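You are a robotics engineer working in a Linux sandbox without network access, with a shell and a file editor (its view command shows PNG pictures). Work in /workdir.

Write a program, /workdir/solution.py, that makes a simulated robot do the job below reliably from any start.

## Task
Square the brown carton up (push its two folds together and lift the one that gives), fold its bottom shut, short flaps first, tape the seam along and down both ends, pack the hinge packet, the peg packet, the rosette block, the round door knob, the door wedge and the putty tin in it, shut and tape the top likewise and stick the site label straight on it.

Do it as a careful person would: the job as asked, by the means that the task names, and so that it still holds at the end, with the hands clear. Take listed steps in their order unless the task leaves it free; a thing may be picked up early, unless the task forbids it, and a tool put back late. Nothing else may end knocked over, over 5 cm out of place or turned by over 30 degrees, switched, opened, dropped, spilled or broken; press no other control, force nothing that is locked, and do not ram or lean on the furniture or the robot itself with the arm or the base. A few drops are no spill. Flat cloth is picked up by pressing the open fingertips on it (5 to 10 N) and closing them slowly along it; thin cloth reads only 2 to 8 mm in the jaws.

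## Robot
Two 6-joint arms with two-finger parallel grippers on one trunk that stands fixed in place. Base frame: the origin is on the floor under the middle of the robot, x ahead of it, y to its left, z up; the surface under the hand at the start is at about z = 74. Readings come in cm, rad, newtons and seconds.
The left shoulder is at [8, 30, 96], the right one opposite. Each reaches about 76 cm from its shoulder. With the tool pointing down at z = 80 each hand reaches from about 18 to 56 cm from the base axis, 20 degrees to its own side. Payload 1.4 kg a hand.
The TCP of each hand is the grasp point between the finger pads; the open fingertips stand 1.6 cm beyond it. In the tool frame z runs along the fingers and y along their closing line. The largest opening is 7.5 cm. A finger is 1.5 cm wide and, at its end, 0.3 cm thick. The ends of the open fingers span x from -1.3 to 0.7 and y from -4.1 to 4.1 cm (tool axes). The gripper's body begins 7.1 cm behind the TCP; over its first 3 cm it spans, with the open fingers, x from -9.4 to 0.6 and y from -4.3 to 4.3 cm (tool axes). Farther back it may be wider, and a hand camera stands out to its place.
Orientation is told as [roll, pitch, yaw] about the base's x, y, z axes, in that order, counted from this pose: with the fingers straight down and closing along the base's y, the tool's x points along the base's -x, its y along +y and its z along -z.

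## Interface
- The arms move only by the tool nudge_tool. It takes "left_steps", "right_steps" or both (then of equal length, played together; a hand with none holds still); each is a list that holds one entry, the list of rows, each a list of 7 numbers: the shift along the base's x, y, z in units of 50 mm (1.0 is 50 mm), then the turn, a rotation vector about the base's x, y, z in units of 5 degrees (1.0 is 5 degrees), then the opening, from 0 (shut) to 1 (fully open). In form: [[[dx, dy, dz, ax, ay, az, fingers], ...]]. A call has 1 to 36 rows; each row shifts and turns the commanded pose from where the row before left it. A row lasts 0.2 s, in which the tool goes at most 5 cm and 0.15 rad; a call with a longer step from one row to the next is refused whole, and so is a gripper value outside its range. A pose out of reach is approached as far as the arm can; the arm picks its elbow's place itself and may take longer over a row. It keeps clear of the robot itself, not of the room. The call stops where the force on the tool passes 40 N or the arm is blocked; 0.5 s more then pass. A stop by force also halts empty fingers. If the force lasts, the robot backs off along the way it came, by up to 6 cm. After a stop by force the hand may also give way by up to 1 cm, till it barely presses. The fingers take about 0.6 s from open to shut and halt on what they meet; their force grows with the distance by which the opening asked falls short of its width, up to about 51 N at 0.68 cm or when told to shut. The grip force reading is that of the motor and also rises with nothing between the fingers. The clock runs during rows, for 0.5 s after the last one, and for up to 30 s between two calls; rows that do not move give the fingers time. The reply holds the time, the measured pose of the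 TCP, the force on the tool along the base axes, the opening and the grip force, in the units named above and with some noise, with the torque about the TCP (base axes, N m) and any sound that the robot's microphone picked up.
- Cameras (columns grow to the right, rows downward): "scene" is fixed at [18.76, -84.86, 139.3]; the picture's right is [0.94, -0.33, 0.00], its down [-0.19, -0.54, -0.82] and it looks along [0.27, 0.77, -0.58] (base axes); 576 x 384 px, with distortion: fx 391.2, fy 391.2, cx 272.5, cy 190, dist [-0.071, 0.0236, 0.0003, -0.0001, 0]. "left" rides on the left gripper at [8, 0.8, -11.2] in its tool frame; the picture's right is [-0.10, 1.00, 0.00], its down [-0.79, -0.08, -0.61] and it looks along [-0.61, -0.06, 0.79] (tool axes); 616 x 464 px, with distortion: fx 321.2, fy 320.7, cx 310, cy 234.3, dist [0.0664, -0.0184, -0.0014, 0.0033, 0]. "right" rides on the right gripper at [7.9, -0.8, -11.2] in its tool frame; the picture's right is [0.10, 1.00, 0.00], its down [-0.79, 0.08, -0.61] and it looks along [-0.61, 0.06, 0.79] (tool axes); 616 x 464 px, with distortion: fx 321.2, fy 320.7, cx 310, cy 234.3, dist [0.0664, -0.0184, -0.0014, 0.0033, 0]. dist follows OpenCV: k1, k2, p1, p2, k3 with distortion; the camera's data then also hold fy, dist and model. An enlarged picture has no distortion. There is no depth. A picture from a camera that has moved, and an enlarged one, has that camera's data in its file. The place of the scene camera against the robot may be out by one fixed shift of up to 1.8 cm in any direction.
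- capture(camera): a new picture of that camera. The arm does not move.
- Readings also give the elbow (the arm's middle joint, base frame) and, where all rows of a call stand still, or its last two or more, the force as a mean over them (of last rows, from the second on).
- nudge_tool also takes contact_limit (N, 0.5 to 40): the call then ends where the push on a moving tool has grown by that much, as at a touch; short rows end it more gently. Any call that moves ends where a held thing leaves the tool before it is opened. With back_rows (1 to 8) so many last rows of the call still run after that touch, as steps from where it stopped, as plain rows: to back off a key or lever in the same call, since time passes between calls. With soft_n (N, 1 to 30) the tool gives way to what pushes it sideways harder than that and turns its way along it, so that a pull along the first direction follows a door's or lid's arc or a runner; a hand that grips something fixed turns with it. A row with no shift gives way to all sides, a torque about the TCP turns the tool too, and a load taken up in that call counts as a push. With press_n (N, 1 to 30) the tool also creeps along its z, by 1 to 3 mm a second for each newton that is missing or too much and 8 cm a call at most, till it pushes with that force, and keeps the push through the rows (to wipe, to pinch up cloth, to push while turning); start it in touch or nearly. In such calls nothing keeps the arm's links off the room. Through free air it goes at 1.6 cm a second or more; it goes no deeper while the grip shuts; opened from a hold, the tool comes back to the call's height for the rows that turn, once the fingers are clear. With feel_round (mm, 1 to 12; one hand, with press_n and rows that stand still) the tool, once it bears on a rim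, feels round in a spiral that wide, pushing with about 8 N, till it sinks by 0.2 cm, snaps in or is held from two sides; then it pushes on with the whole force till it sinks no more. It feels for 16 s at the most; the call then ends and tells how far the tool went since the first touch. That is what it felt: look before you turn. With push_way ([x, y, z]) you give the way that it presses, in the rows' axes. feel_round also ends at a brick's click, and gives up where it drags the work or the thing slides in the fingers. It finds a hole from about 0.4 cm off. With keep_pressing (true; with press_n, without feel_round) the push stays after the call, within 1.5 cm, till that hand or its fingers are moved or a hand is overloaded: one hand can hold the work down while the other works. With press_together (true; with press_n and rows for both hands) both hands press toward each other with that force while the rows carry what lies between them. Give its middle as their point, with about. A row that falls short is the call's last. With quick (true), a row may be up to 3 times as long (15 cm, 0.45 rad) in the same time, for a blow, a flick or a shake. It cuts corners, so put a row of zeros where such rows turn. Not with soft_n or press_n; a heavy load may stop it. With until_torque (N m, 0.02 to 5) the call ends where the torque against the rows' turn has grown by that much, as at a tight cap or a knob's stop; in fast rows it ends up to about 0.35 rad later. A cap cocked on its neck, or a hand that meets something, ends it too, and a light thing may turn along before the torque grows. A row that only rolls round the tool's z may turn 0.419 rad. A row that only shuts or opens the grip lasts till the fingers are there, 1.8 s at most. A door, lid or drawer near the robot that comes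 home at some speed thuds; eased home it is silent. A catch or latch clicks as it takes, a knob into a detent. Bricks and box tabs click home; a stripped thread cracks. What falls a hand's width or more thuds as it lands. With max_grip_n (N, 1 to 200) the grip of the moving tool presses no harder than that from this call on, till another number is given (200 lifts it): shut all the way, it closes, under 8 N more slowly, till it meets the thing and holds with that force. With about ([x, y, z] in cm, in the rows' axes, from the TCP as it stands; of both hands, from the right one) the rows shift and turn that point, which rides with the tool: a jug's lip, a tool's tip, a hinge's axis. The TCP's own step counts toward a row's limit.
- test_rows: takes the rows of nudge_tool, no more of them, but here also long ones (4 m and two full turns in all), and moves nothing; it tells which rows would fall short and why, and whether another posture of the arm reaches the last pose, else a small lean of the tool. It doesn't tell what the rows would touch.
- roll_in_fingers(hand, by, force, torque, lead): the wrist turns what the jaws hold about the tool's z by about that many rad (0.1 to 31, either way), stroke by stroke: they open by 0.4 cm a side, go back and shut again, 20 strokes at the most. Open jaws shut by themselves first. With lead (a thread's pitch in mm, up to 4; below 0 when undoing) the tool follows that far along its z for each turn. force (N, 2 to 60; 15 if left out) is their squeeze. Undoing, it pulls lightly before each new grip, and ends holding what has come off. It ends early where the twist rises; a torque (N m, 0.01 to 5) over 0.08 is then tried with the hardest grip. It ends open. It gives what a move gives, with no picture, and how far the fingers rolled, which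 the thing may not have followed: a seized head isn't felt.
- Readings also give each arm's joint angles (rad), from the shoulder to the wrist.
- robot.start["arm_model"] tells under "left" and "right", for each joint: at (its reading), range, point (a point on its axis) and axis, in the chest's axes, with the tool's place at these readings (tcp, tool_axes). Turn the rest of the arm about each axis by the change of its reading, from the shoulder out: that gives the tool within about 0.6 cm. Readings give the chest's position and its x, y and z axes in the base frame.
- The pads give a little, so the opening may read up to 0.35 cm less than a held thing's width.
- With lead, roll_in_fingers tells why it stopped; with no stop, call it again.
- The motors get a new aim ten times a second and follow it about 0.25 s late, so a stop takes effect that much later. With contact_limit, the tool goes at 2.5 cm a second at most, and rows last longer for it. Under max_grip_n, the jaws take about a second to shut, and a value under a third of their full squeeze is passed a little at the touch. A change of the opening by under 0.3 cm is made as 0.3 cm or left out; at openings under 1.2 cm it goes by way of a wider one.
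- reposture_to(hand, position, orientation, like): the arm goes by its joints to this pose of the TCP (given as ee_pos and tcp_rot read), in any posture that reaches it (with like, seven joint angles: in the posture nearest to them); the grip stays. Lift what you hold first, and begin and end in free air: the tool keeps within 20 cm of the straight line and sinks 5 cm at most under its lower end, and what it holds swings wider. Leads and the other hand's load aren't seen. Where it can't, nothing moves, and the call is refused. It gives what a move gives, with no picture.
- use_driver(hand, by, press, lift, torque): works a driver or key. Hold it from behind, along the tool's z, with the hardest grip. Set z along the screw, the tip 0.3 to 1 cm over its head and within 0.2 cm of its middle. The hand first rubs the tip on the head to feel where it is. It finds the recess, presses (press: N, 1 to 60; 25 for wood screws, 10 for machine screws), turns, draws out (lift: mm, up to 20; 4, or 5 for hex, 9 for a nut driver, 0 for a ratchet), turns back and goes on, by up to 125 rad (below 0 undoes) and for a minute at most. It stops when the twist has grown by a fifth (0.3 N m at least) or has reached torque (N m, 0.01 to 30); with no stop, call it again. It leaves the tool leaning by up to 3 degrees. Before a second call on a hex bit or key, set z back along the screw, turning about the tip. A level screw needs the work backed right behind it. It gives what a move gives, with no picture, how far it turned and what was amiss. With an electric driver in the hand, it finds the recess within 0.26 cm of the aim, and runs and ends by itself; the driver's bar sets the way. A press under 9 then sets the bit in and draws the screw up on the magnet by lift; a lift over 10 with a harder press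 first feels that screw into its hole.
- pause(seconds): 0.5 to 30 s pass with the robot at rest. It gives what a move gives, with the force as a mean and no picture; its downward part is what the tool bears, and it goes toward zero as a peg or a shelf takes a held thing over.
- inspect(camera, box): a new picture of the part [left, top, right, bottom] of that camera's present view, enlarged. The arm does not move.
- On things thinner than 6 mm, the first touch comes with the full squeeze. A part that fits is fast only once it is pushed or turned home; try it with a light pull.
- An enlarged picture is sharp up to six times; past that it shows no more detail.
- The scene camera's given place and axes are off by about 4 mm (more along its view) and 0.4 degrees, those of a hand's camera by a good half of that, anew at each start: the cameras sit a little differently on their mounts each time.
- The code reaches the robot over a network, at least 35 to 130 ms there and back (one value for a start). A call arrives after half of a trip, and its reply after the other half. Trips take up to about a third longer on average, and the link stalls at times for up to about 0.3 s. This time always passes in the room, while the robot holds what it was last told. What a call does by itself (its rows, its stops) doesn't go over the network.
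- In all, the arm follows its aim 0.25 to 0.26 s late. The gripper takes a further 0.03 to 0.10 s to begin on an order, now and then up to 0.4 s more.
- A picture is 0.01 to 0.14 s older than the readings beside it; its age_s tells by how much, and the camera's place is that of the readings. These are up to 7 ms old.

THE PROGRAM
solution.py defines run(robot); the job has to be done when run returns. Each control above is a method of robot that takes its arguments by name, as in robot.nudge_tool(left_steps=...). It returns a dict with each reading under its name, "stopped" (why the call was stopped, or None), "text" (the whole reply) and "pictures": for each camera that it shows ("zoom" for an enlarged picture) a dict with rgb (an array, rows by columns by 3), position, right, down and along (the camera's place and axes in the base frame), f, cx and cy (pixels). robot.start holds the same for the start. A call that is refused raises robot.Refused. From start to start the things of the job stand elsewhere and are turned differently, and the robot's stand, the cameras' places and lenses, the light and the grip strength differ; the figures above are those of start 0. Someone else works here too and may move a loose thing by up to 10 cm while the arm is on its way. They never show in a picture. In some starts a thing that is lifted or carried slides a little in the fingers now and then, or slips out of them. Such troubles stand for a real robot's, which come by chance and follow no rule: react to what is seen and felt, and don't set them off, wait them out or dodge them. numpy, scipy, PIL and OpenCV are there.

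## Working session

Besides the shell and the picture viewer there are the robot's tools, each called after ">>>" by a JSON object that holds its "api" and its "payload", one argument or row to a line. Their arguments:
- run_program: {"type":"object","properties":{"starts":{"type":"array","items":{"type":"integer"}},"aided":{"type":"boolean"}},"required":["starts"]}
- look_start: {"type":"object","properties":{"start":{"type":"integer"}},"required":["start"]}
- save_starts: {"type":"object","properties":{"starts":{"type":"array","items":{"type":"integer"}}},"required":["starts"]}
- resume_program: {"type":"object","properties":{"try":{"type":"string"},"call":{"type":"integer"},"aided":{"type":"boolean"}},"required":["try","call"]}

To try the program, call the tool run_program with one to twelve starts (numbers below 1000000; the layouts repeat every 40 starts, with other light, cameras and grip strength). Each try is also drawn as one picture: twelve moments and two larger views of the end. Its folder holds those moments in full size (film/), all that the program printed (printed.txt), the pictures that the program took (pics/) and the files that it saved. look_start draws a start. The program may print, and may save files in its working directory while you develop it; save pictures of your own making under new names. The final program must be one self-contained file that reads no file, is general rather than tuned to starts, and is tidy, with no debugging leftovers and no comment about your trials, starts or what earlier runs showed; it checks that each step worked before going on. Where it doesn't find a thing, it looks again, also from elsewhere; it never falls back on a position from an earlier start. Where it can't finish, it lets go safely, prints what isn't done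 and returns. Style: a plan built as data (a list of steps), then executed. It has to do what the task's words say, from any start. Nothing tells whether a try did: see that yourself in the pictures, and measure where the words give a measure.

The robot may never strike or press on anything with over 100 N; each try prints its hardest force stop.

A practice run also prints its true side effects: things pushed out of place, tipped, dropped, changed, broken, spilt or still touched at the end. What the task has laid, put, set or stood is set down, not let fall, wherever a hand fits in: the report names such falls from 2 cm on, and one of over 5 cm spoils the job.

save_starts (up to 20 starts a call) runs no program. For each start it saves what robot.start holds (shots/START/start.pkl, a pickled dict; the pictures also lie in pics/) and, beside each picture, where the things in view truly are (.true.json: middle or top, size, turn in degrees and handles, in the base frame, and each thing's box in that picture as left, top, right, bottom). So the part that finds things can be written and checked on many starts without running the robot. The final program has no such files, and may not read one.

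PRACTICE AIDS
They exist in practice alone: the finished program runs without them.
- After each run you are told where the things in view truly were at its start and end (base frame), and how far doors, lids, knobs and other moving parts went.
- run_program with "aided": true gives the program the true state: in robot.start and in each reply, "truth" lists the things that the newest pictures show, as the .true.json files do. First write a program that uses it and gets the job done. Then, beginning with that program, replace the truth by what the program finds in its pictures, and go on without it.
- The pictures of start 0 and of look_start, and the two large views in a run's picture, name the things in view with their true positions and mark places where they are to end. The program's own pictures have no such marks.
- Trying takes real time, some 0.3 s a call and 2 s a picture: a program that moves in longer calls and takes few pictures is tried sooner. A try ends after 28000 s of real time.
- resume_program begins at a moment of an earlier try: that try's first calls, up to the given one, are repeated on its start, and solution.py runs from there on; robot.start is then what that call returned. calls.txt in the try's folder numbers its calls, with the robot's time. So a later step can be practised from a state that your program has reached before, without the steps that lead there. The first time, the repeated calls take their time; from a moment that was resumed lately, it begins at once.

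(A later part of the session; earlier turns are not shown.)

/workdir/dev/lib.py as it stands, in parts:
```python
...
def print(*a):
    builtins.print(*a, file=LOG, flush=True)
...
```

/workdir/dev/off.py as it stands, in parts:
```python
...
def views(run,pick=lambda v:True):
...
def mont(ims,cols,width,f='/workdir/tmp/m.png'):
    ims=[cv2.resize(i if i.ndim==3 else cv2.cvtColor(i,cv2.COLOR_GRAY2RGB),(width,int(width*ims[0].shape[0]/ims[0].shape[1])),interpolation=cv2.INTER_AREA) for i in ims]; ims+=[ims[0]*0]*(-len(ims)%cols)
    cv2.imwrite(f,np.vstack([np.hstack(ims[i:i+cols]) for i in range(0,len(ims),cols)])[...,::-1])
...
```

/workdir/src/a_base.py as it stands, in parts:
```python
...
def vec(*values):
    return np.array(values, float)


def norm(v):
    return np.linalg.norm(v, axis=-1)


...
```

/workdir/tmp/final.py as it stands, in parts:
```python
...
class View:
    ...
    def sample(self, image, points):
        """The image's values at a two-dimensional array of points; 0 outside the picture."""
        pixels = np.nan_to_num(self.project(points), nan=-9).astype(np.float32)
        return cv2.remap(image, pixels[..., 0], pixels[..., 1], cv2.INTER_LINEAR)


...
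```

>>> {"api": "run_program", "payload": {
  "starts": [21,25,27,17,23,14,5,12],
  "aided": true
}}

```text
start 21: the program ran to its end; ended at 505 s after 289 calls; force stops 0; side effects: site knob on the floor; site putty was dropped, not set down; site wedge was dropped, not set down; site rosette was dropped, not set down; site hinges was dropped, not set down; site pegs was dropped, not set down; picture: runs/115_start21/film.png
truly, at the start (base frame, cm): brown carton middle [45.7, 0.4, 74.2], turned -103.0 degrees; hinge packet middle [59.2, 24.1, 75.4], turned -45.0 degrees; brown carton inside top [41.3, 1.5, 82.8], turned -103.0 degrees; peg packet middle [27.5, 40.8, 75.7], turned 69.0 degrees; rosette block middle [39.1, 23.0, 75.2], turned -76.0 degrees; round door knob middle [48.4, 27.0, 75.9], turned 121.0 degrees; door wedge middle [43.8, 42.5, 75.5], turned -118.0 degrees; putty tin middle [59.1, 35.7, 75.7], turned -91.0 degrees; site label middle [38.1, -53.4, 81.5], turned -91.0 degrees; brown carton back bottom flap middle [32.7, -14.0, 75.2], turned to 0.0 degrees (shut 90.0, open 0.0); brown carton front bottom flap middle [36.5, 2.6, 74.2], turned to 0.0 degrees (shut 90.0, open 0.0); brown carton left bottom flap middle [37.7, 5.9, 74.9], turned to 0.0 degrees (shut 90.0, open 0.0); brown carton back wall middle [41.8, -16.1, 75.2], turned to 178.0 degrees (shut 90.0, open 0.0); brown carton left wall middle [46.5, 3.9, 74.9], turned to 2.0 degrees (shut 90.0, open 0.0); brown carton back top flap middle [50.9, -18.2, 75.2], turned to 0.0 degrees (shut 90.0, open 0.0); brown carton front top flap middle [54.8, -1.7, 74.2], turned to 0.0 degrees (shut 90.0, open 0.0)
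truly, at the end (base frame, cm): brown carton middle [30.7, -5.9, 87.6], turned -92.0 degrees; hinge packet middle [46.9, 14.7, 75.4], turned -98.0 degrees; peg packet middle [37.6, 30.7, 75.7], turned -13.0 degrees; rosette block middle [44.0, 24.4, 75.2], turned -71.0 degrees; round door knob middle [84.9, 160.5, 1.9], turned 166.0 degrees; door wedge middle [43.4, 43.8, 75.8], turned -52.0 degrees; putty tin middle [52.4, 23.9, 75.7], turned -124.0 degrees; site label middle [38.1, -53.4, 81.5], turned -91.0 degrees; blue tape gun middle [40.2, -46.3, 84.2], turned 112.0 degrees; brown carton right wall middle [38.9, -18.7, 87.6], turned to 88.5 degrees (shut 90.0, open 0.0); label feeder middle [40.7, -53.5, 77.7], turned -91.0 degrees; brown carton right bottom flap middle [39.2, -14.4, 91.9], turned to 95.1 degrees (shut 90.0, open 0.0); brown carton right top flap middle [38.9, -18.7, 78.7], turned to 0.0 degrees (shut 90.0, open 0.0); brown carton front bottom flap middle [34.1, -6.1, 95.4], turned to 51.8 degrees (shut 90.0, open 0.0); brown carton back bottom flap middle [44.6, -6.9, 95.3], turned to 52.9 degrees (shut 90.0, open 0.0); brown carton left wall middle [39.9, 5.7, 87.6], turned to 88.5 degrees (shut 90.0, open 0.0)
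truly, parts that move: brown carton back bottom flap turns from 90 (shut) to 0 (open) degrees: 0 at the start, -2 to 90 on the way, 52.9 at the end; brown carton front bottom flap turns from 90 (shut) to 0 (open) degrees: 0 at the start, -0.5 to 90.6 on the way, 51.8 at the end; brown carton left bottom flap turns from 90 (shut) to 0 (open) degrees: 0 at the start, -0.1 to 163.1 on the way, 94.6 at the end; brown carton back wall turns from 90 (shut) to 0 (open) degrees: 178 at the start, 45 to 178 on the way, 91.5 at the end; brown carton left wall turns from 90 (shut) to 0 (open) degrees: 2 at the start, 2 to 134.6 on the way, 88.5 at the end; brown carton back top flap turns from 90 (shut) to 0 (open) degrees: 0 at the start, -0.1 to 0.7 on the way, 0.7 at the end; brown carton front top flap turns from 90 (shut) to 0 (open) degrees: 0 at the start, 0 to 1.1 on the way, 1.1 at the end; brown carton left top flap turns from 90 (shut) to 0 (open) degrees: 0 at the start, 0 to 0 on the way, -0 at the end

start 25: the program ran to its end; ended at 528 s after 302 calls; force stops 1, the hardest at 40 N; side effects: site knob on the floor; site wedge was dropped, not set down; site rosette was dropped, not set down; site knob was dropped, not set down; site pegs was dropped, not set down; site putty was dropped, not set down; picture: runs/115_start25/film.png
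truly, at the start (base frame, cm): brown carton middle [43.2, 1.7, 74.2], turned -65.0 degrees; hinge packet middle [70.1, 26.4, 75.4], turned -50.0 degrees; brown carton inside top [39.1, -0.2, 82.8], turned -65.0 degrees; peg packet middle [47.4, 32.6, 75.7], turned -178.0 degrees; rosette block middle [46.5, 22.1, 75.2], turned -108.0 degrees; round door knob middle [36.4, 37.7, 75.9], turned -37.0 degrees; door wedge middle [57.1, 19.2, 75.5], turned 11.0 degrees; putty tin middle [57.3, 35.9, 75.7], turned -143.0 degrees; site label middle [36.9, -51.4, 81.5], turned -107.0 degrees; brown carton front bottom flap middle [34.7, -2.3, 74.2], turned to 0.0 degrees (shut 90.0, open 0.0); brown carton left bottom flap middle [33.5, 1.1, 74.9], turned to 0.0 degrees (shut 90.0, open 0.0); brown carton back bottom flap middle [41.8, -17.7, 75.2], turned to 0.0 degrees (shut 90.0, open 0.0); brown carton left wall middle [41.7, 4.9, 74.9], turned to 2.0 degrees (shut 90.0, open 0.0); brown carton back wall middle [50.3, -13.8, 75.2], turned to 178.0 degrees (shut 90.0, open 0.0); brown carton front top flap middle [51.7, 5.6, 74.2], turned to 0.0 degrees (shut 90.0, open 0.0); brown carton left top flap middle [49.9, 8.6, 74.9], turned to 0.0 degrees (shut 90.0, open 0.0)
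truly, at the end (base frame, cm): brown carton middle [30.5, -1.1, 87.6], turned -91.0 degrees; hinge packet middle [70.1, 26.4, 75.4], turned -50.0 degrees; peg packet middle [46.4, 28.3, 75.7], turned 166.0 degrees; rosette block middle [48.1, 22.0, 76.8], turned -109.0 degrees; door wedge middle [56.0, 18.7, 75.5], turned -3.0 degrees; putty tin middle [37.2, 13.5, 75.7], turned 141.0 degrees; site label middle [36.9, -51.4, 81.5], turned -107.0 degrees; label feeder middle [39.3, -52.1, 77.7], turned -107.0 degrees; brown carton right wall middle [39.0, -13.8, 87.6], turned to 87.7 degrees (shut 90.0, open 0.0); brown carton right bottom flap middle [39.2, -9.5, 91.9], turned to 95.1 degrees (shut 90.0, open 0.0); brown carton left wall middle [39.4, 10.6, 87.6], turned to 87.7 degrees (shut 90.0, open 0.0); brown carton right top flap middle [38.9, -13.8, 78.7], turned to -0.0 degrees (shut 90.0, open 0.0); blue tape gun middle [57.6, -49.4, 76.9], turned 114.0 degrees; brown carton left bottom flap middle [39.2, 6.3, 91.9], turned to 95.4 degrees (shut 90.0, open 0.0); brown carton left top flap middle [39.4, 10.5, 78.7], turned to 1.1 degrees (shut 90.0, open 0.0); brown carton front bottom flap middle [34.0, -1.2, 95.3], turned to 53.5 degrees (shut 90.0, open 0.0)
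truly, parts that move: brown carton front bottom flap turns from 90 (shut) to 0 (open) degrees: 0 at the start, -0.1 to 90.4 on the way, 53.5 at the end; brown carton left bottom flap turns from 90 (shut) to 0 (open) degrees: 0 at the start, 0 to 164.1 on the way, 95.4 at the end; brown carton back bottom flap turns from 90 (shut) to 0 (open) degrees: 0 at the start, -1.8 to 90.4 on the way, 53.3 at the end; brown carton left wall turns from 90 (shut) to 0 (open) degrees: 2 at the start, 2 to 132.1 on the way, 87.7 at the end; brown carton back wall turns from 90 (shut) to 0 (open) degrees: 178 at the start, 45 to 178 on the way, 92.3 at the end; brown carton front top flap turns from 90 (shut) to 0 (open) degrees: 0 at the start, 0 to 1.3 on the way, 1.1 at the end; brown carton left top flap turns from 90 (shut) to 0 (open) degrees: 0 at the start, 0 to 1.3 on the way, 1.1 at the end; brown carton back top flap turns from 90 (shut) to 0 (open) degrees: 0 at the start, 0 to 1.1 on the way, 1.1 at the end
Trying again to fold the bottom shut and tape its seam: a move was stopped.

start 27: the program ran to its end; ended at 531 s after 290 calls; force stops 0; side effects: site wedge was dropped, not set down; site rosette was dropped, not set down; site hinges was dropped, not set down; site pegs was dropped, not set down; site knob was dropped, not set down; site putty was dropped, not set down; picture: runs/115_start27/film.png
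truly, at the start (base frame, cm): brown carton middle [40.9, 11.7, 74.2], turned -56.0 degrees; hinge packet middle [30.3, 33.4, 75.4], turned -100.0 degrees; brown carton inside top [37.2, 9.2, 82.8], turned -56.0 degrees; peg packet middle [29.6, 48.6, 75.7], turned 91.0 degrees; rosette block middle [49.3, 48.2, 75.2], turned -153.0 degrees; round door knob middle [43.1, 36.0, 75.9], turned 43.0 degrees; door wedge middle [55.7, 40.3, 75.5], turned 10.0 degrees; putty tin middle [65.1, 44.5, 75.7], turned 170.0 degrees; brown carton front bottom flap middle [33.1, 6.5, 74.2], turned to 0.0 degrees (shut 90.0, open 0.0); brown carton left bottom flap middle [31.5, 9.6, 74.9], turned to 0.0 degrees (shut 90.0, open 0.0); brown carton back bottom flap middle [42.6, -7.6, 75.2], turned to 0.0 degrees (shut 90.0, open 0.0); brown carton left wall middle [39.0, 14.6, 74.9], turned to 2.0 degrees (shut 90.0, open 0.0); brown carton back wall middle [50.4, -2.4, 75.2], turned to 178.0 degrees (shut 90.0, open 0.0); brown carton left top flap middle [46.4, 19.7, 74.9], turned to 0.0 degrees (shut 90.0, open 0.0); brown carton front top flap middle [48.7, 17.0, 74.2], turned to 0.0 degrees (shut 90.0, open 0.0); brown carton back top flap middle [58.2, 2.9, 75.2], turned to 0.0 degrees (shut 90.0, open 0.0)
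truly, at the end (base frame, cm): hinge packet middle [38.8, 20.9, 75.4], turned 124.0 degrees; peg packet middle [34.5, 41.7, 75.7], turned 43.0 degrees; rosette block middle [51.4, 23.4, 75.2], turned 140.0 degrees; round door knob middle [45.6, 24.9, 75.9], turned -52.0 degrees; door wedge middle [45.8, 10.0, 75.8], turned -16.0 degrees; putty tin middle [57.1, 32.1, 75.7], turned 97.0 degrees; site label middle [40.9, -41.3, 81.5], turned -88.0 degrees; blue tape gun middle [33.6, -31.1, 82.7], turned 87.0 degrees; label feeder middle [43.5, -41.2, 77.7], turned -88.0 degrees; brown carton right wall middle [37.3, -15.7, 87.6], turned to 87.7 degrees (shut 90.0, open 0.0); brown carton right bottom flap middle [37.3, -11.4, 91.8], turned to 96.5 degrees (shut 90.0, open 0.0); brown carton right top flap middle [37.3, -15.7, 78.7], turned to -0.0 degrees (shut 90.0, open 0.0); brown carton left wall middle [36.3, 8.7, 87.6], turned to 87.7 degrees (shut 90.0, open 0.0); brown carton front bottom flap middle [31.5, -3.4, 95.3], turned to 53.3 degrees (shut 90.0, open 0.0); brown carton left bottom flap middle [36.3, 4.4, 92.0], turned to 94.9 degrees (shut 90.0, open 0.0); brown carton left top flap middle [36.3, 8.6, 78.7], turned to 0.6 degrees (shut 90.0, open 0.0)
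truly, parts that move: brown carton front bottom flap turns from 90 (shut) to 0 (open) degrees: 0 at the start, -0.4 to 90.4 on the way, 53.3 at the end; brown carton left bottom flap turns from 90 (shut) to 0 (open) degrees: 0 at the start, -0.6 to 162.5 on the way, 94.9 at the end; brown carton back bottom flap turns from 90 (shut) to 0 (open) degrees: 0 at the start, -3.2 to 90.4 on the way, 53.5 at the end; brown carton left wall turns from 90 (shut) to 0 (open) degrees: 2 at the start, 2 to 131.9 on the way, 87.7 at the end; brown carton back wall turns from 90 (shut) to 0 (open) degrees: 178 at the start, 45 to 178 on the way, 92.3 at the end; brown carton left top flap turns from 90 (shut) to 0 (open) degrees: 0 at the start, 0 to 0.6 on the way, 0.6 at the end; brown carton front top flap turns from 90 (shut) to 0 (open) degrees: 0 at the start, 0 to 1.1 on the way, 1.1 at the end; brown carton back top flap turns from 90 (shut) to 0 (open) degrees: 0 at the start, 0 to 1.3 on the way, 1.3 at the end

start 17: the program ran to its end; ended at 544 s after 305 calls; force stops 0; side effects: site wedge was dropped, not set down; site putty was dropped, not set down; site knob was dropped, not set down; site hinges was dropped, not set down; site pegs was dropped, not set down; site rosette was dropped, not set down; picture: runs/115_start17/film.png
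truly, at the start (base frame, cm): brown carton middle [36.7, 9.1, 74.2], turned -63.0 degrees; hinge packet middle [36.5, 28.3, 75.4], turned -95.0 degrees; brown carton inside top [32.7, 7.0, 82.8], turned -63.0 degrees; peg packet middle [28.6, 39.9, 75.7], turned 96.0 degrees; rosette block middle [36.7, 47.2, 75.2], turned 48.0 degrees; round door knob middle [62.1, 17.8, 75.9], turned 61.0 degrees; door wedge middle [56.4, 28.1, 75.5], turned -165.0 degrees; putty tin middle [56.9, 39.3, 75.7], turned 82.0 degrees; site label middle [33.2, -46.9, 81.5], turned -122.0 degrees; label feeder middle [35.4, -48.3, 77.7], turned -122.0 degrees; blue tape gun middle [49.2, -27.8, 76.9], turned 1.0 degrees; brown carton left top flap middle [43.1, 16.3, 74.9], turned to 0.0 degrees (shut 90.0, open 0.0); brown carton left wall middle [35.1, 12.2, 74.9], turned to 2.0 degrees (shut 90.0, open 0.0); brown carton right bottom flap middle [38.0, -13.3, 74.5], turned to -0.0 degrees (shut 90.0, open 0.0); brown carton left bottom flap middle [27.1, 8.1, 74.9], turned to 0.0 degrees (shut 90.0, open 0.0); brown carton front top flap middle [45.1, 13.3, 74.2], turned to 0.0 degrees (shut 90.0, open 0.0)
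truly, at the end (base frame, cm): brown carton middle [31.8, -1.2, 87.6], turned -92.0 degrees; hinge packet middle [37.1, 19.6, 75.4], turned 147.0 degrees; peg packet middle [34.3, 33.0, 75.7], turned 11.0 degrees; rosette block middle [42.9, 39.9, 75.2], turned 36.0 degrees; round door knob middle [61.2, 14.9, 75.9], turned -40.0 degrees; door wedge middle [53.0, 9.2, 75.8], turned 81.0 degrees; putty tin middle [59.2, 27.7, 75.7], turned 17.0 degrees; site label middle [33.2, -46.9, 81.5], turned -122.0 degrees; label feeder middle [35.4, -48.3, 77.7], turned -122.0 degrees; blue tape gun middle [47.4, -42.7, 76.7], turned 125.0 degrees; brown carton right wall middle [40.1, -14.0, 87.6], turned to 87.7 degrees (shut 90.0, open 0.0); brown carton right bottom flap middle [40.4, -9.7, 92.0], turned to 94.9 degrees (shut 90.0, open 0.0); brown carton right top flap middle [40.1, -14.0, 78.7], turned to -0.0 degrees (shut 90.0, open 0.0); brown carton left wall middle [40.8, 10.4, 87.6], turned to 87.7 degrees (shut 90.0, open 0.0); brown carton left bottom flap middle [40.5, 6.1, 91.9], turned to 95.8 degrees (shut 90.0, open 0.0); brown carton front bottom flap middle [35.2, -1.3, 95.3], turned to 53.5 degrees (shut 90.0, open 0.0)
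truly, parts that move: brown carton left top flap turns from 90 (shut) to 0 (open) degrees: 0 at the start, 0 to 0.5 on the way, 0.5 at the end; brown carton left wall turns from 90 (shut) to 0 (open) degrees: 2 at the start, 2 to 131 on the way, 87.7 at the end; brown carton right bottom flap turns from 90 (shut) to 0 (open) degrees: -0 at the start, -0.5 to 163.8 on the way, 94.9 at the end; brown carton left bottom flap turns from 90 (shut) to 0 (open) degrees: 0 at the start, 0 to 164.3 on the way, 95.8 at the end; brown carton front top flap turns from 90 (shut) to 0 (open) degrees: 0 at the start, 0 to 1.3 on the way, 1.3 at the end; brown carton back bottom flap turns from 90 (shut) to 0 (open) degrees: 0 at the start, -1.4 to 90.3 on the way, 53.4 at the end; brown carton back wall turns from 90 (shut) to 0 (open) degrees: 178 at the start, 45 to 178 on the way, 92.3 at the end; brown carton back top flap turns from 90 (shut) to 0 (open) degrees: 0 at the start, 0 to 0.9 on the way, 0.9 at the end

start 23: the program ran to its end; ended at 668 s after 377 calls; force stops 0; side effects: site rosette on the floor; site pegs was dropped, not set down; site wedge was dropped, not set down; site rosette was dropped, not set down; site putty was dropped, not set down; door wedge was let fall 17 cm into its place; picture: runs/115_start23/film.png
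truly, at the start (base frame, cm): hinge packet middle [65.7, 46.1, 75.4], turned -168.0 degrees; brown carton inside top [52.9, 23.1, 82.8], turned -110.0 degrees; peg packet middle [39.5, 50.9, 75.7], turned -14.0 degrees; rosette block middle [54.8, 48.5, 75.2], turned 81.0 degrees; round door knob middle [52.9, 58.5, 75.9], turned -48.0 degrees; door wedge middle [37.2, 24.5, 75.5], turned 31.0 degrees; putty tin middle [35.5, 59.9, 75.7], turned -159.0 degrees; site label middle [52.7, -34.6, 81.5], turned -69.0 degrees; brown carton right bottom flap middle [41.8, 5.3, 74.5], turned to -0.0 degrees (shut 90.0, open 0.0); brown carton back bottom flap middle [42.6, 8.7, 75.2], turned to 0.0 degrees (shut 90.0, open 0.0); brown carton right wall middle [50.3, 2.2, 74.5], turned to 2.0 degrees (shut 90.0, open 0.0); brown carton back wall middle [51.4, 5.6, 75.2], turned to 178.0 degrees (shut 90.0, open 0.0); brown carton front bottom flap middle [48.3, 24.7, 74.2], turned to 0.0 degrees (shut 90.0, open 0.0); blue tape gun middle [53.9, -16.4, 76.9], turned 4.0 degrees; brown carton back top flap middle [60.3, 2.4, 75.2], turned to 0.0 degrees (shut 90.0, open 0.0); brown carton left bottom flap middle [49.8, 27.9, 74.9], turned to 0.0 degrees (shut 90.0, open 0.0)
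truly, at the end (base frame, cm): brown carton middle [50.6, 7.1, 86.4], turned 58.0 degrees; hinge packet middle [64.8, 40.0, 75.4], turned -163.0 degrees; brown carton inside top [51.3, 16.9, 86.0], turned 58.0 degrees; peg packet middle [46.1, 37.1, 75.7], turned -55.0 degrees; round door knob middle [56.5, 46.4, 75.9], turned -38.0 degrees; door wedge middle [40.4, 33.6, 75.8], turned -34.0 degrees; putty tin middle [35.0, 16.6, 75.7], turned 141.0 degrees; site label middle [52.7, -34.6, 81.5], turned -69.0 degrees; blue tape gun middle [41.9, -45.3, 76.9], turned 126.0 degrees; brown carton back bottom flap middle [51.3, 23.1, 86.5], turned to 52.1 degrees (shut 90.0, open 0.0); brown carton right bottom flap middle [51.7, 17.2, 94.2], turned to 94.3 degrees (shut 90.0, open 0.0); label feeder middle [55.1, -33.7, 77.7], turned -69.0 degrees; brown carton front bottom flap middle [45.5, 14.0, 86.2], turned to 48.4 degrees (shut 90.0, open 0.0); brown carton right wall middle [55.4, 15.0, 98.5], turned to 87.7 degrees (shut 90.0, open 0.0); brown carton left bottom flap middle [51.1, 16.5, 78.5], turned to 93.1 degrees (shut 90.0, open 0.0); brown carton back wall middle [59.7, 21.9, 86.3], turned to 92.3 degrees (shut 90.0, open 0.0)
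truly, parts that move: brown carton right bottom flap turns from 90 (shut) to 0 (open) degrees: -0 at the start, -1.3 to 165.5 on the way, 94.3 at the end; brown carton back bottom flap turns from 90 (shut) to 0 (open) degrees: 0 at the start, -3.1 to 90.4 on the way, 52.1 at the end; brown carton right wall turns from 90 (shut) to 0 (open) degrees: 2 at the start, 2 to 135 on the way, 87.7 at the end; brown carton back wall turns from 90 (shut) to 0 (open) degrees: 178 at the start, 45 to 178 on the way, 92.3 at the end; brown carton front bottom flap turns from 90 (shut) to 0 (open) degrees: 0 at the start, -0.6 to 90.4 on the way, 48.4 at the end; brown carton back top flap turns from 90 (shut) to 0 (open) degrees: 0 at the start, 0 to 1.7 on the way, 0.6 at the end; brown carton left bottom flap turns from 90 (shut) to 0 (open) degrees: 0 at the start, -0.7 to 162.4 on the way, 93.1 at the end; brown carton left wall turns from 90 (shut) to 0 (open) degrees: 2 at the start, 2 to 131.4 on the way, 87.7 at the end

start 14: the program ran to its end; ended at 503 s after 280 calls; force stops 0; side effects: site hinges was dropped, not set down; site putty was dropped, not set down; site pegs was dropped, not set down; site rosette was dropped, not set down; hinge packet was let fall 22 cm into its place; peg packet was let fall 11 cm into its place; picture: runs/115_start14/film.png
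truly, at the start (base frame, cm): brown carton middle [53.4, 9.0, 74.2], turned -83.0 degrees; hinge packet middle [31.2, 4.0, 75.4], turned 144.0 degrees; brown carton inside top [48.9, 8.4, 82.8], turned -83.0 degrees; peg packet middle [53.2, 50.0, 75.7], turned 44.0 degrees; rosette block middle [31.8, 38.0, 75.2], turned -95.0 degrees; round door knob middle [33.5, 28.1, 75.9], turned -126.0 degrees; door wedge middle [42.9, 31.1, 75.5], turned -76.0 degrees; putty tin middle [36.4, 46.3, 75.7], turned -65.0 degrees; site label middle [30.2, -48.5, 81.5], turned -84.0 degrees; brown carton back bottom flap middle [46.2, -9.0, 75.2], turned to 0.0 degrees (shut 90.0, open 0.0); brown carton front bottom flap middle [44.1, 7.8, 74.2], turned to 0.0 degrees (shut 90.0, open 0.0); brown carton right bottom flap middle [47.1, -12.5, 74.5], turned to -0.0 degrees (shut 90.0, open 0.0); brown carton left bottom flap middle [44.0, 11.4, 74.9], turned to 0.0 degrees (shut 90.0, open 0.0); brown carton back wall middle [55.5, -7.8, 75.2], turned to 178.0 degrees (shut 90.0, open 0.0); brown carton left wall middle [52.9, 12.5, 74.9], turned to 2.0 degrees (shut 90.0, open 0.0); blue tape gun middle [46.5, -27.5, 76.9], turned -4.0 degrees
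truly, at the end (base frame, cm): brown carton middle [31.9, -4.3, 87.6], turned -93.0 degrees; hinge packet middle [47.2, 18.2, 75.4], turned 54.0 degrees; peg packet middle [52.1, 39.6, 75.7], turned 5.0 degrees; rosette block middle [37.6, 27.7, 75.2], turned -133.0 degrees; round door knob middle [29.9, 29.8, 75.9], turned -88.0 degrees; door wedge middle [43.1, 31.4, 75.5], turned -76.0 degrees; putty tin middle [45.1, 25.3, 76.7], turned 60.0 degrees; site label middle [30.2, -48.5, 81.5], turned -84.0 degrees; label feeder middle [32.8, -48.2, 77.7], turned -84.0 degrees; blue tape gun middle [43.0, -51.8, 76.7], turned 86.0 degrees; brown carton right wall middle [40.0, -17.2, 87.6], turned to 87.7 degrees (shut 90.0, open 0.0); brown carton right bottom flap middle [40.4, -12.9, 91.9], turned to 95.7 degrees (shut 90.0, open 0.0); brown carton right top flap middle [40.0, -17.2, 78.7], turned to -0.0 degrees (shut 90.0, open 0.0); brown carton front bottom flap middle [35.4, -4.4, 95.3], turned to 53.5 degrees (shut 90.0, open 0.0); brown carton left wall middle [41.2, 7.2, 87.6], turned to 87.7 degrees (shut 90.0, open 0.0); brown carton back bottom flap middle [45.8, -5.6, 95.3], turned to 52.7 degrees (shut 90.0, open 0.0)
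truly, parts that move: brown carton back bottom flap turns from 90 (shut) to 0 (open) degrees: 0 at the start, -1.6 to 89.3 on the way, 52.7 at the end; brown carton front bottom flap turns from 90 (shut) to 0 (open) degrees: 0 at the start, -0.5 to 90.4 on the way, 53.5 at the end; brown carton right bottom flap turns from 90 (shut) to 0 (open) degrees: -0 at the start, -0.8 to 164.4 on the way, 95.7 at the end; brown carton left bottom flap turns from 90 (shut) to 0 (open) degrees: 0 at the start, 0 to 163.5 on the way, 95.5 at the end; brown carton back wall turns from 90 (shut) to 0 (open) degrees: 178 at the start, 45 to 178 on the way, 92.3 at the end; brown carton left wall turns from 90 (shut) to 0 (open) degrees: 2 at the start, 2 to 131 on the way, 87.7 at the end; brown carton left top flap turns from 90 (shut) to 0 (open) degrees: 0 at the start, 0 to 0 on the way, 0 at the end; brown carton right wall turns from 90 (shut) to 0 (open) degrees: 2 at the start, 2 to 135 on the way, 87.7 at the end

start 5: the program ran to its end; ended at 536 s after 294 calls; force stops 0; side effects: site tape gun on the floor; site pegs was dropped, not set down; site hinges was dropped, not set down; site putty was dropped, not set down; site rosette was dropped, not set down; site knob was dropped, not set down; picture: runs/115_start5/film.png
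truly, at the start (base frame, cm): brown carton middle [46.5, 27.8, 74.2], turned -86.0 degrees; hinge packet middle [51.2, 57.0, 75.4], turned 30.0 degrees; brown carton inside top [42.1, 27.4, 82.8], turned -86.0 degrees; peg packet middle [31.3, 47.6, 75.7], turned -11.0 degrees; rosette block middle [37.3, 61.1, 75.2], turned -152.0 degrees; round door knob middle [40.0, 46.9, 75.9], turned -90.0 degrees; door wedge middle [51.2, 46.8, 75.5], turned 162.0 degrees; putty tin middle [67.3, 41.1, 75.7], turned 4.0 degrees; site label middle [41.3, -31.4, 81.5], turned -93.0 degrees; brown carton back bottom flap middle [38.4, 10.1, 75.2], turned to 0.0 degrees (shut 90.0, open 0.0); brown carton back wall middle [47.7, 10.8, 75.2], turned to 178.0 degrees (shut 90.0, open 0.0); blue tape gun middle [46.8, -11.6, 76.9], turned -4.0 degrees; brown carton front bottom flap middle [37.2, 27.1, 74.2], turned to 0.0 degrees (shut 90.0, open 0.0); brown carton left bottom flap middle [37.3, 30.6, 74.9], turned to 0.0 degrees (shut 90.0, open 0.0); brown carton back top flap middle [57.1, 11.5, 75.2], turned to 0.0 degrees (shut 90.0, open 0.0); brown carton left wall middle [46.3, 31.3, 74.9], turned to 2.0 degrees (shut 90.0, open 0.0)
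truly, at the end (base frame, cm): brown carton middle [31.4, -2.3, 87.6], turned -92.0 degrees; hinge packet middle [40.0, 20.5, 75.4], turned -47.0 degrees; brown carton inside top [40.0, -2.6, 92.1], turned -92.0 degrees; peg packet middle [43.0, 31.8, 76.1], turned -51.0 degrees; rosette block middle [51.5, 26.1, 75.2], turned 119.0 degrees; round door knob middle [46.6, 24.6, 76.6], turned 33.0 degrees; door wedge middle [52.6, 42.5, 75.5], turned 143.0 degrees; putty tin middle [64.1, 19.4, 75.7], turned -134.0 degrees; site label middle [41.3, -31.4, 81.5], turned -93.0 degrees; label feeder middle [43.9, -31.5, 77.7], turned -93.0 degrees; brown carton right wall middle [39.7, -15.1, 87.6], turned to 87.7 degrees (shut 90.0, open 0.0); brown carton right bottom flap middle [39.9, -10.8, 91.8], turned to 96.5 degrees (shut 90.0, open 0.0); brown carton right top flap middle [39.6, -15.1, 78.7], turned to -0.0 degrees (shut 90.0, open 0.0); brown carton left wall middle [40.4, 9.3, 87.6], turned to 87.7 degrees (shut 90.0, open 0.0); brown carton front bottom flap middle [34.8, -2.4, 95.3], turned to 53.5 degrees (shut 90.0, open 0.0); brown carton left bottom flap middle [40.1, 5.0, 91.9], turned to 95.1 degrees (shut 90.0, open 0.0)
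truly, parts that move: brown carton back bottom flap turns from 90 (shut) to 0 (open) degrees: 0 at the start, -3 to 90.4 on the way, 53.3 at the end; brown carton back wall turns from 90 (shut) to 0 (open) degrees: 178 at the start, 45 to 178 on the way, 92.3 at the end; brown carton front bottom flap turns from 90 (shut) to 0 (open) degrees: 0 at the start, -0.2 to 90.4 on the way, 53.5 at the end; brown carton left bottom flap turns from 90 (shut) to 0 (open) degrees: 0 at the start, -0.3 to 163 on the way, 95.1 at the end; brown carton back top flap turns from 90 (shut) to 0 (open) degrees: 0 at the start, 0 to 1.1 on the way, 1.1 at the end; brown carton left wall turns from 90 (shut) to 0 (open) degrees: 2 at the start, 2 to 131.2 on the way, 87.7 at the end; brown carton left top flap turns from 90 (shut) to 0 (open) degrees: 0 at the start, 0 to 0 on the way, 0 at the end; brown carton front top flap turns from 90 (shut) to 0 (open) degrees: 0 at the start, 0 to 1 on the way, 1 at the end

start 12: the program ran to its end; ended at 565 s after 309 calls; force stops 0; side effects: site putty was dropped, not set down; site wedge was dropped, not set down; site hinges was dropped, not set down; site knob was dropped, not set down; site rosette was dropped, not set down; hinge packet was let fall 14 cm into its place; picture: runs/115_start12/film.png
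truly, at the start (base frame, cm): brown carton middle [38.2, 7.2, 74.2], turned -72.0 degrees; hinge packet middle [27.2, 28.0, 75.4], turned 22.0 degrees; brown carton inside top [33.9, 5.8, 82.8], turned -72.0 degrees; peg packet middle [39.1, 39.3, 75.7], turned 46.0 degrees; rosette block middle [37.9, 25.7, 75.2], turned -8.0 degrees; round door knob middle [55.3, 43.6, 75.9], turned 51.0 degrees; door wedge middle [54.2, 22.4, 75.5], turned -88.0 degrees; putty tin middle [49.0, 33.6, 75.7], turned -90.0 degrees; site label middle [48.4, -47.3, 81.5], turned -94.0 degrees; brown carton front bottom flap middle [29.2, 4.3, 74.2], turned to 0.0 degrees (shut 90.0, open 0.0); brown carton left bottom flap middle [28.5, 7.8, 74.9], turned to 0.0 degrees (shut 90.0, open 0.0); brown carton back bottom flap middle [34.5, -11.8, 75.2], turned to 0.0 degrees (shut 90.0, open 0.0); brown carton left wall middle [37.1, 10.6, 74.9], turned to 2.0 degrees (shut 90.0, open 0.0); brown carton back wall middle [43.4, -8.9, 75.2], turned to 178.0 degrees (shut 90.0, open 0.0); brown carton left top flap middle [45.6, 13.3, 74.9], turned to 0.0 degrees (shut 90.0, open 0.0); brown carton front top flap middle [47.1, 10.1, 74.2], turned to 0.0 degrees (shut 90.0, open 0.0)
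truly, at the end (base frame, cm): brown carton middle [30.3, -6.1, 87.6], turned -84.0 degrees; hinge packet middle [34.2, 22.0, 75.4], turned -37.0 degrees; brown carton inside top [38.9, -5.1, 92.1], turned -84.0 degrees; peg packet middle [47.6, 43.6, 75.7], turned 49.0 degrees; rosette block middle [39.0, 12.6, 75.2], turned -116.0 degrees; round door knob middle [39.8, 56.5, 76.4], turned 173.0 degrees; door wedge middle [57.9, 12.4, 74.6], turned -139.0 degrees; putty tin middle [49.5, 20.1, 75.7], turned 11.0 degrees; site label middle [48.4, -47.3, 81.5], turned -94.0 degrees; blue tape gun middle [23.2, -49.1, 76.7], turned 64.0 degrees; brown carton right wall middle [40.2, -17.6, 87.6], turned to 87.7 degrees (shut 90.0, open 0.0); brown carton right bottom flap middle [39.9, -13.3, 91.9], turned to 95.1 degrees (shut 90.0, open 0.0); brown carton right top flap middle [40.2, -17.6, 78.7], turned to 0.0 degrees (shut 90.0, open 0.0); label feeder middle [51.0, -47.5, 77.7], turned -94.0 degrees; brown carton front bottom flap middle [33.6, -5.7, 95.4], turned to 52.0 degrees (shut 90.0, open 0.0); brown carton back bottom flap middle [44.2, -5.2, 95.3], turned to 52.9 degrees (shut 90.0, open 0.0)
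truly, parts that move: brown carton front bottom flap turns from 90 (shut) to 0 (open) degrees: 0 at the start, -0.1 to 90.4 on the way, 52 at the end; brown carton left bottom flap turns from 90 (shut) to 0 (open) degrees: 0 at the start, 0 to 163.7 on the way, 95.5 at the end; brown carton back bottom flap turns from 90 (shut) to 0 (open) degrees: 0 at the start, -1.8 to 89.9 on the way, 52.9 at the end; brown carton left wall turns from 90 (shut) to 0 (open) degrees: 2 at the start, 2 to 130.1 on the way, 87.7 at the end; brown carton back wall turns from 90 (shut) to 0 (open) degrees: 178 at the start, 45 to 178 on the way, 92.3 at the end; brown carton left top flap turns from 90 (shut) to 0 (open) degrees: 0 at the start, 0 to 0 on the way, -0 at the end; brown carton front top flap turns from 90 (shut) to 0 (open) degrees: 0 at the start, 0 to 0.8 on the way, 0.8 at the end; brown carton back top flap turns from 90 (shut) to 0 (open) degrees: 0 at the start, 0 to 0 on the way, 0 at the end
```

```bash
cd /workdir; for k in 21 25 27 17 23 14 5 12; do echo "-- $k"; awk '/== 3 clear/,/== 4 bring/' runs/115_start$k/log.txt | grep -E "touch|low \{|<nip>|<slid>|seen xy|!!|FAIL" | sed 's/up=.*lo=\[0 0 0 0\]//; s/up=\[0 0 0 0\].*| /| /; s/np.float64//g' | cut -c1-150; grep -E "FAILED|set by" runs/115_start$k/log.txt | cut -c1-220; done
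```

```text
-- 21
touch {'left': (0, 15, 0), 'right': (0, 15, 0)} [2.425, 2.425]
   seen xy=[43.7 -7.8] yaw=-13 skew=-88 | err [ 0.3 -0. ] -0 sk 0 fl [0 0 0 0] lo [0 0 0 0]
touch {'left': (0, 15, 0), 'right': (0, 15, 0)} [2.425, 2.425]
low {'left': -0.670840499665573, 'right': -0.46573132837704634}
   <nip> t=124 xy=[43.4 -7.7] yaw=-13 skew=-88  op 0.0 0.0
   <slid> t=128 xy=[45.2 -7.2] yaw=-1 skew=-88  op 0.0 0.0
   seen xy=[45.2 -7.4] yaw=-1 skew=-88 | err [-0.  -0.2] -0 sk 0 fl [0 0 0 0] lo [0 0 0 0]
-- 25
touch {'left': (0, 15, 0), 'right': (0, 15, 0)} [2.425, 2.425]
   seen xy=[46.8 -6.5] yaw=25 skew=-88 | err [ 0.2 -0.3] 1 sk 0 fl [0 0 0 0] lo [0 0 0 0]
touch {'left': (0, 15, 0), 'right': (0, 15, 0)} [2.425, 2.425]
low {'left': -0.5891815213637841, 'right': -0.7298035967945253}
   <nip> t=128 xy=[46.9 -6.7] yaw=24 skew=-88  op 0.0 0.0
   <slid> t=132 xy=[46.  -6.7] yaw=1 skew=-88  op 0.0 0.0
   seen xy=[45.9 -6.7] yaw=1 skew=-88 | err [-0.2 -0. ] -0 sk 0 fl [0 0 0 0] lo [0 0 0 0]
FAILED in 9 fold_long_flaps t=272 call=133 Trouble('a move was stopped')  | send:294 < send:2458 < move:338 < go:376 < fold_long_flaps:1531
-- 27
touch {'left': (0, 15, 0), 'right': (0, 25, 0)} [2.425, 2.375]
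   seen xy=[46.4  4.6] yaw=34 skew=-88 | err [-0.2 -0. ] -0 sk 0 fl [0 0 0 0] lo [0 0 0 0]
touch {'left': (0, 15, 0), 'right': (0, 25, 0)} [2.425, 2.375]
low {'left': -0.7816401544784526, 'right': -0.7676539343763693}
   <nip> t=130 xy=[46.6  4.7] yaw=34 skew=-88  op 0.0 0.0
   <slid> t=135 xy=[45.8  0.9] yaw=1 skew=-88  op 0.0 0.0
   seen xy=[45.2  0.8] yaw=1 skew=-88 | err [-0.6 -0.1] 0 sk 0 fl [0 0 0 0] lo [0 0 0 0]
-- 17
touch {'left': (0, 15, 0), 'right': (0, 15, 0)} [2.425, 2.425]
   seen xy=[39.8  0.7] yaw=26 skew=-88 | err [0.  0.2] -0 sk 0 fl [0 0 0 0] lo [0 0 0 0]
touch {'left': (0, 15, 0), 'right': (0, 15, 0)} [2.425, 2.425]
low {'left': -0.8228399160048951, 'right': -1.0446862328728344}
   <nip> t=123 xy=[39.9  0.5] yaw=26 skew=-88  op 0.0 0.0
   <slid> t=129 xy=[44. -3.] yaw=6 skew=-88  op 0.0 0.0
   seen xy=[43.1 -3.3] yaw=5 skew=-88 | err [-1.  -0.3] -1 sk 0 fl [0 0 0 0] lo [0 0 0 0]
touch {'left': (0, 15, 0), 'right': (0, 15, 0)} [2.425, 2.425]
   seen xy=[43.4 -3.2] yaw=6 skew=-88 | err [-0.6 -0.2] 0 sk 0 fl [0 0 0 0] lo [0 0 0 0]
touch {'left': (0, 15, 0), 'right': (0, 15, 0)} [2.425, 2.425]
low {'left': -0.9665802406091757, 'right': -0.9343796823253854}
   <nip> t=151 xy=[44.1 -3. ] yaw=6 skew=-88  op 0.0 0.0
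   <slid> t=153 xy=[45.3 -3.2] yaw=2 skew=-88  op 0.0 0.0
   seen xy=[44.5 -3.3] yaw=1 skew=-88 | err [-0.8 -0.1] -1 sk 0 fl [0 0 0 0] lo [0 0 0 0]
-- 23
touch {'left': (0, 25, 0), 'right': (0, 15, 0)} [2.375, 2.425]
   seen xy=[53.9 12.8] yaw=-21 skew=-88 | err [-0.1  0.4] -0 sk 0 fl [0 0 0 0] lo [0 0 0 0]
touch {'left': (0, 25, 0), 'right': (0, 15, 0)} [2.375, 2.425]
low {'left': -1.05, 'right': -0.9852815536458053}
   <nip> t=277 xy=[54.4 13.2] yaw=-22 skew=-88  op 0.0 0.0
   <slid> t=282 xy=[46.5  4.3] yaw=-1 skew=-88  op 0.0 0.0
   seen xy=[46.5  4.5] yaw=-1 skew=-88 | err [0.  0.3] -0 sk 0 fl [0 0 0 0] lo [0 0 0 0]
set by door wedge (0, 20, 1.3) 0 [34.19 40.26 75.5 ] 20
-- 14
touch {'left': (0, 15, 0), 'right': (0, 15, 0)} [2.425, 2.425]
   seen xy=[53.5  0.4] yaw=6 skew=-88 | err [-0.3  0.1] -1 sk 0 fl [0 0 0 0] lo [0 0 0 0]
touch {'left': (0, 15, 0), 'right': (0, 15, 0)} [2.425, 2.425]
low {'left': -1.05, 'right': -1.05}
   <nip> t=156 xy=[53.8  0.5] yaw=7 skew=-88  op 0.0 0.0
   <slid> t=161 xy=[46.9 -3.4] yaw=1 skew=-88  op 0.0 0.0
   seen xy=[46.9 -3.5] yaw=1 skew=-88 | err [-0.1 -0.2] -0 sk 0 fl [0 0 0 0] lo [0 0 0 0]
set by hinge packet (180, 20, 0.0) 0 [54.  30.  75.4] -180
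-- 5
touch {'left': (0, 15, 0), 'right': (0, 15, 0)} [2.425, 2.425]
   seen xy=[47.4 18. ] yaw=2 skew=-88 | err [0.1 0. ] 0 sk 0 fl [0 0 0 0] lo [0 0 0 0]
touch {'left': (0, 15, 0), 'right': (0, 15, 0)} [2.425, 2.425]
low {'left': -0.7715158535128523, 'right': -0.6486933359216636}
   <nip> t=128 xy=[47.3 18.1] yaw=2 skew=-88  op 0.0 0.0
   <slid> t=132 xy=[45.5  6.7] yaw=-1 skew=-88  op 0.0 0.0
   seen xy=[45.3  6.8] yaw=-1 skew=-88 | err [-0.2  0.1] 0 sk 0 fl [0 0 0 0] lo [0 0 0 0]
-- 12
touch {'left': (0, 15, 0), 'right': (0, 15, 0)} [2.425, 2.425]
   seen xy=[40.5 -2.9] yaw=16 skew=-88 | err [ 0.2 -0.3] 1 sk 0 fl [0 0 0 0] lo [0 0 0 0]
touch {'left': (0, 15, 0), 'right': (0, 15, 0)} [2.425, 2.425]
low {'left': -0.8705060626331402, 'right': -0.9597969515142779}
   <nip> t=163 xy=[40.4 -2.8] yaw=16 skew=-88  op 0.0 0.0
   <slid> t=168 xy=[45.4 -6.2] yaw=0 skew=-88  op 0.0 0.0
   seen xy=[45.2 -6.1] yaw=-1 skew=-88 | err [-0.1  0.1] -1 sk 0 fl [0 0 0 0] lo [0 0 0 0]
set by door wedge (0, 20, 1.3) 0 [45.88 48.6  75.5 ] 25
```

```bash
cd /workdir; for k in 21 25 27 17 23 14 5 12; do echo "-- $k"; grep -E "^dropped gun|DROP gun" runs/115_start$k/log.txt | tr -d "'" | cut -c1-170; grep -E "^dropped" runs/115_start$k/log.txt | grep -v gun | sed 's/dropped //' | awk '{printf "%s; ", $0}' | sed -E 's/[a-z]+ (packet|block|wedge|tin)/\1/g; s/round door //; s/ 0\.[0-9]+ \[/[/g; s/\.[0-9]+//g'; echo; grep DROP runs/115_start$k/log.txt | tail -6 | sed -E "s/DROP ([a-z ]+) .*tilt': ([0-9]+).*/\1 \2/" | tr '\n' ';'; echo; done
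```

```text
-- 21
dropped gun 0.55 [ 40.26 -53.44 103.22]
DROP gun  {centre: [40.2, -46.3, 84.2], yaw: 112.0, tilt: 30, foot_top_z: [73.4, 95.0], handles: [[45.0, -53.5, 88.3]]}
packet[42  15 99 ]; packet[36 29 91]; block[40 10 97]; knob[47  24 86]; wedge[ 43  43 100]; tin[50 21 94]; 
hinge packet  180;peg packet  0;rosette block  180;round door knob  0;door wedge  90;putty tin  0;
-- 25
dropped gun 0.46 [ 42.93 -56.95  99.89]
DROP gun  {centre: [57.6, -49.4, 76.9], yaw: 114.0, tilt: 0, foot_top_z: [74.0, 79.8], handles: [[62.9, -57.3, 76.9]]}
packet[46 27 87]; block[46 17 98 ]; knob[41 27 90]; wedge[54 16 95]; tin[45 17 97]; 
hinge packet  0;peg packet  0;rosette block  90;round door knob 175;door wedge  0;putty tin  0;
-- 27
dropped gun 0.85 [ 41.29 -33.39 112.04]
DROP gun  {centre: [33.6, -31.1, 82.7], yaw: 87.0, tilt: 90, foot_top_z: [67.1, 98.3], handles: [[33.3, -36.0, 90.8]]}
packet[38 19 95]; packet[35 41 86]; block[50 23 92]; knob[44 23  92]; wedge[ 50  19 101]; tin[60 28 93]; 
hinge packet  0;peg packet  0;rosette block  0;round door knob  0;door wedge  90;putty tin  0;
-- 17
dropped gun 0.58 [ 48.05 -43.06 105.88]
DROP gun  {centre: [47.4, -42.7, 76.7], yaw: 125.0, tilt: 176, foot_top_z: [72.7, 80.8], handles: [[51.3, -51.3, 76.1]]}
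packet[37 19 94]; packet[34 31 88]; block[43 37 86]; knob[42 14 99]; wedge[ 45  10 102]; tin[45  17 97]; 
hinge packet  0;peg packet  0;rosette block  0;round door knob  0;door wedge  90;putty tin  0;
-- 23
dropped gun 0.7 [ 44.52 -39.59 118.44]
DROP gun  {centre: [41.9, -45.3, 76.9], yaw: 126.0, tilt: 0, foot_top_z: [74.0, 79.8], handles: [[48.8, -51.9, 76.9]]}
packet[45 30 92]; block[ 47  12 102]; knob[56 42 90]; wedge[34 37 98]; tin[42 17 98]; 
hinge packet  0;peg packet  0;rosette block 90;round door knob  0;door wedge  90;putty tin  0;
-- 14
dropped gun 0.44 [ 48.34 -50.28 103.5 ]
DROP gun  {centre: [43.0, -51.8, 76.7], yaw: 86.0, tilt: 176, foot_top_z: [72.8, 80.6], handles: [[40.5, -61.0, 76.2]]}
packet[41  16 98]; packet[52 37 89]; block[40 26 89]; tin[42 21 96]; 
hinge packet  180;peg packet  0;rosette block  0;round door knob  0;door wedge  0;putty tin  88;
-- 5
dropped gun 0.61 [ 38.47 -44.28 100.53]
DROP gun STALE {centre: [28.3, -49.4, 86.0], yaw: 36.0, tilt: 3, foot_top_z: [82.5, 89.5], handles: [[21.8, -56.3, 86.3]]}
packet[43 17 99]; packet[42 27 93]; block[48  23 94]; knob[43  21 95]; wedge[54 40 87]; tin[45 16 99]; 
hinge packet  0;peg packet  90;rosette block  0;round door knob  136;door wedge  0;putty tin  0;
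-- 12
dropped gun 0.56 [ 39.9  -50.39 102.17]
DROP gun  {centre: [23.2, -49.1, 76.7], yaw: 64.0, tilt: 174, foot_top_z: [72.1, 81.2], handles: [[17.6, -56.7, 75.8]]}
packet[36 21 92 ]; block[40 11 96]; knob[43 16 99]; wedge[42  13 98]; tin[43 17 97]; 
hinge packet  0;peg packet  0;rosette block  0;round door knob  84;door wedge  159;putty tin  180;
```

```bash
cd /workdir; cat > tmp/g23.py <<'E'
import sys; sys.path.insert(0,'dev')
from off import *
ims=[]
for k in (21,27,17,12):
    V,D=views(f'115_start{k}',lambda v:v.tag=='drop_gun' and 'blue tape gun' in v.truth)
    c=vec(*V[-1].truth['blue tape gun']['centre'])
    R=sorted(V,key=lambda v:-(v.sample(v.free,np.array([[c+d*a for d in range(-12,13,2) for a in (X,Y)]]))>0).mean()**3/norm(c-v.eye))[:3]
    print(k,len(V)); ims+=[v.rgb for v in R]
mont([ims[i] for i in (0,3,6,9,1,4,7,10)],4,400)
E
timeout 300 python3 tmp/g23.py
```

```text
21 2
27 9
17 2
12 2Traceback (most recent call last):
  File "/workdir/tmp/g23.py", line 9, in <module>
    mont([ims[i] for i in (0,3,6,9,1,4,7,10)],4,400)
          ~~~^^^
IndexError: list index out of range
```

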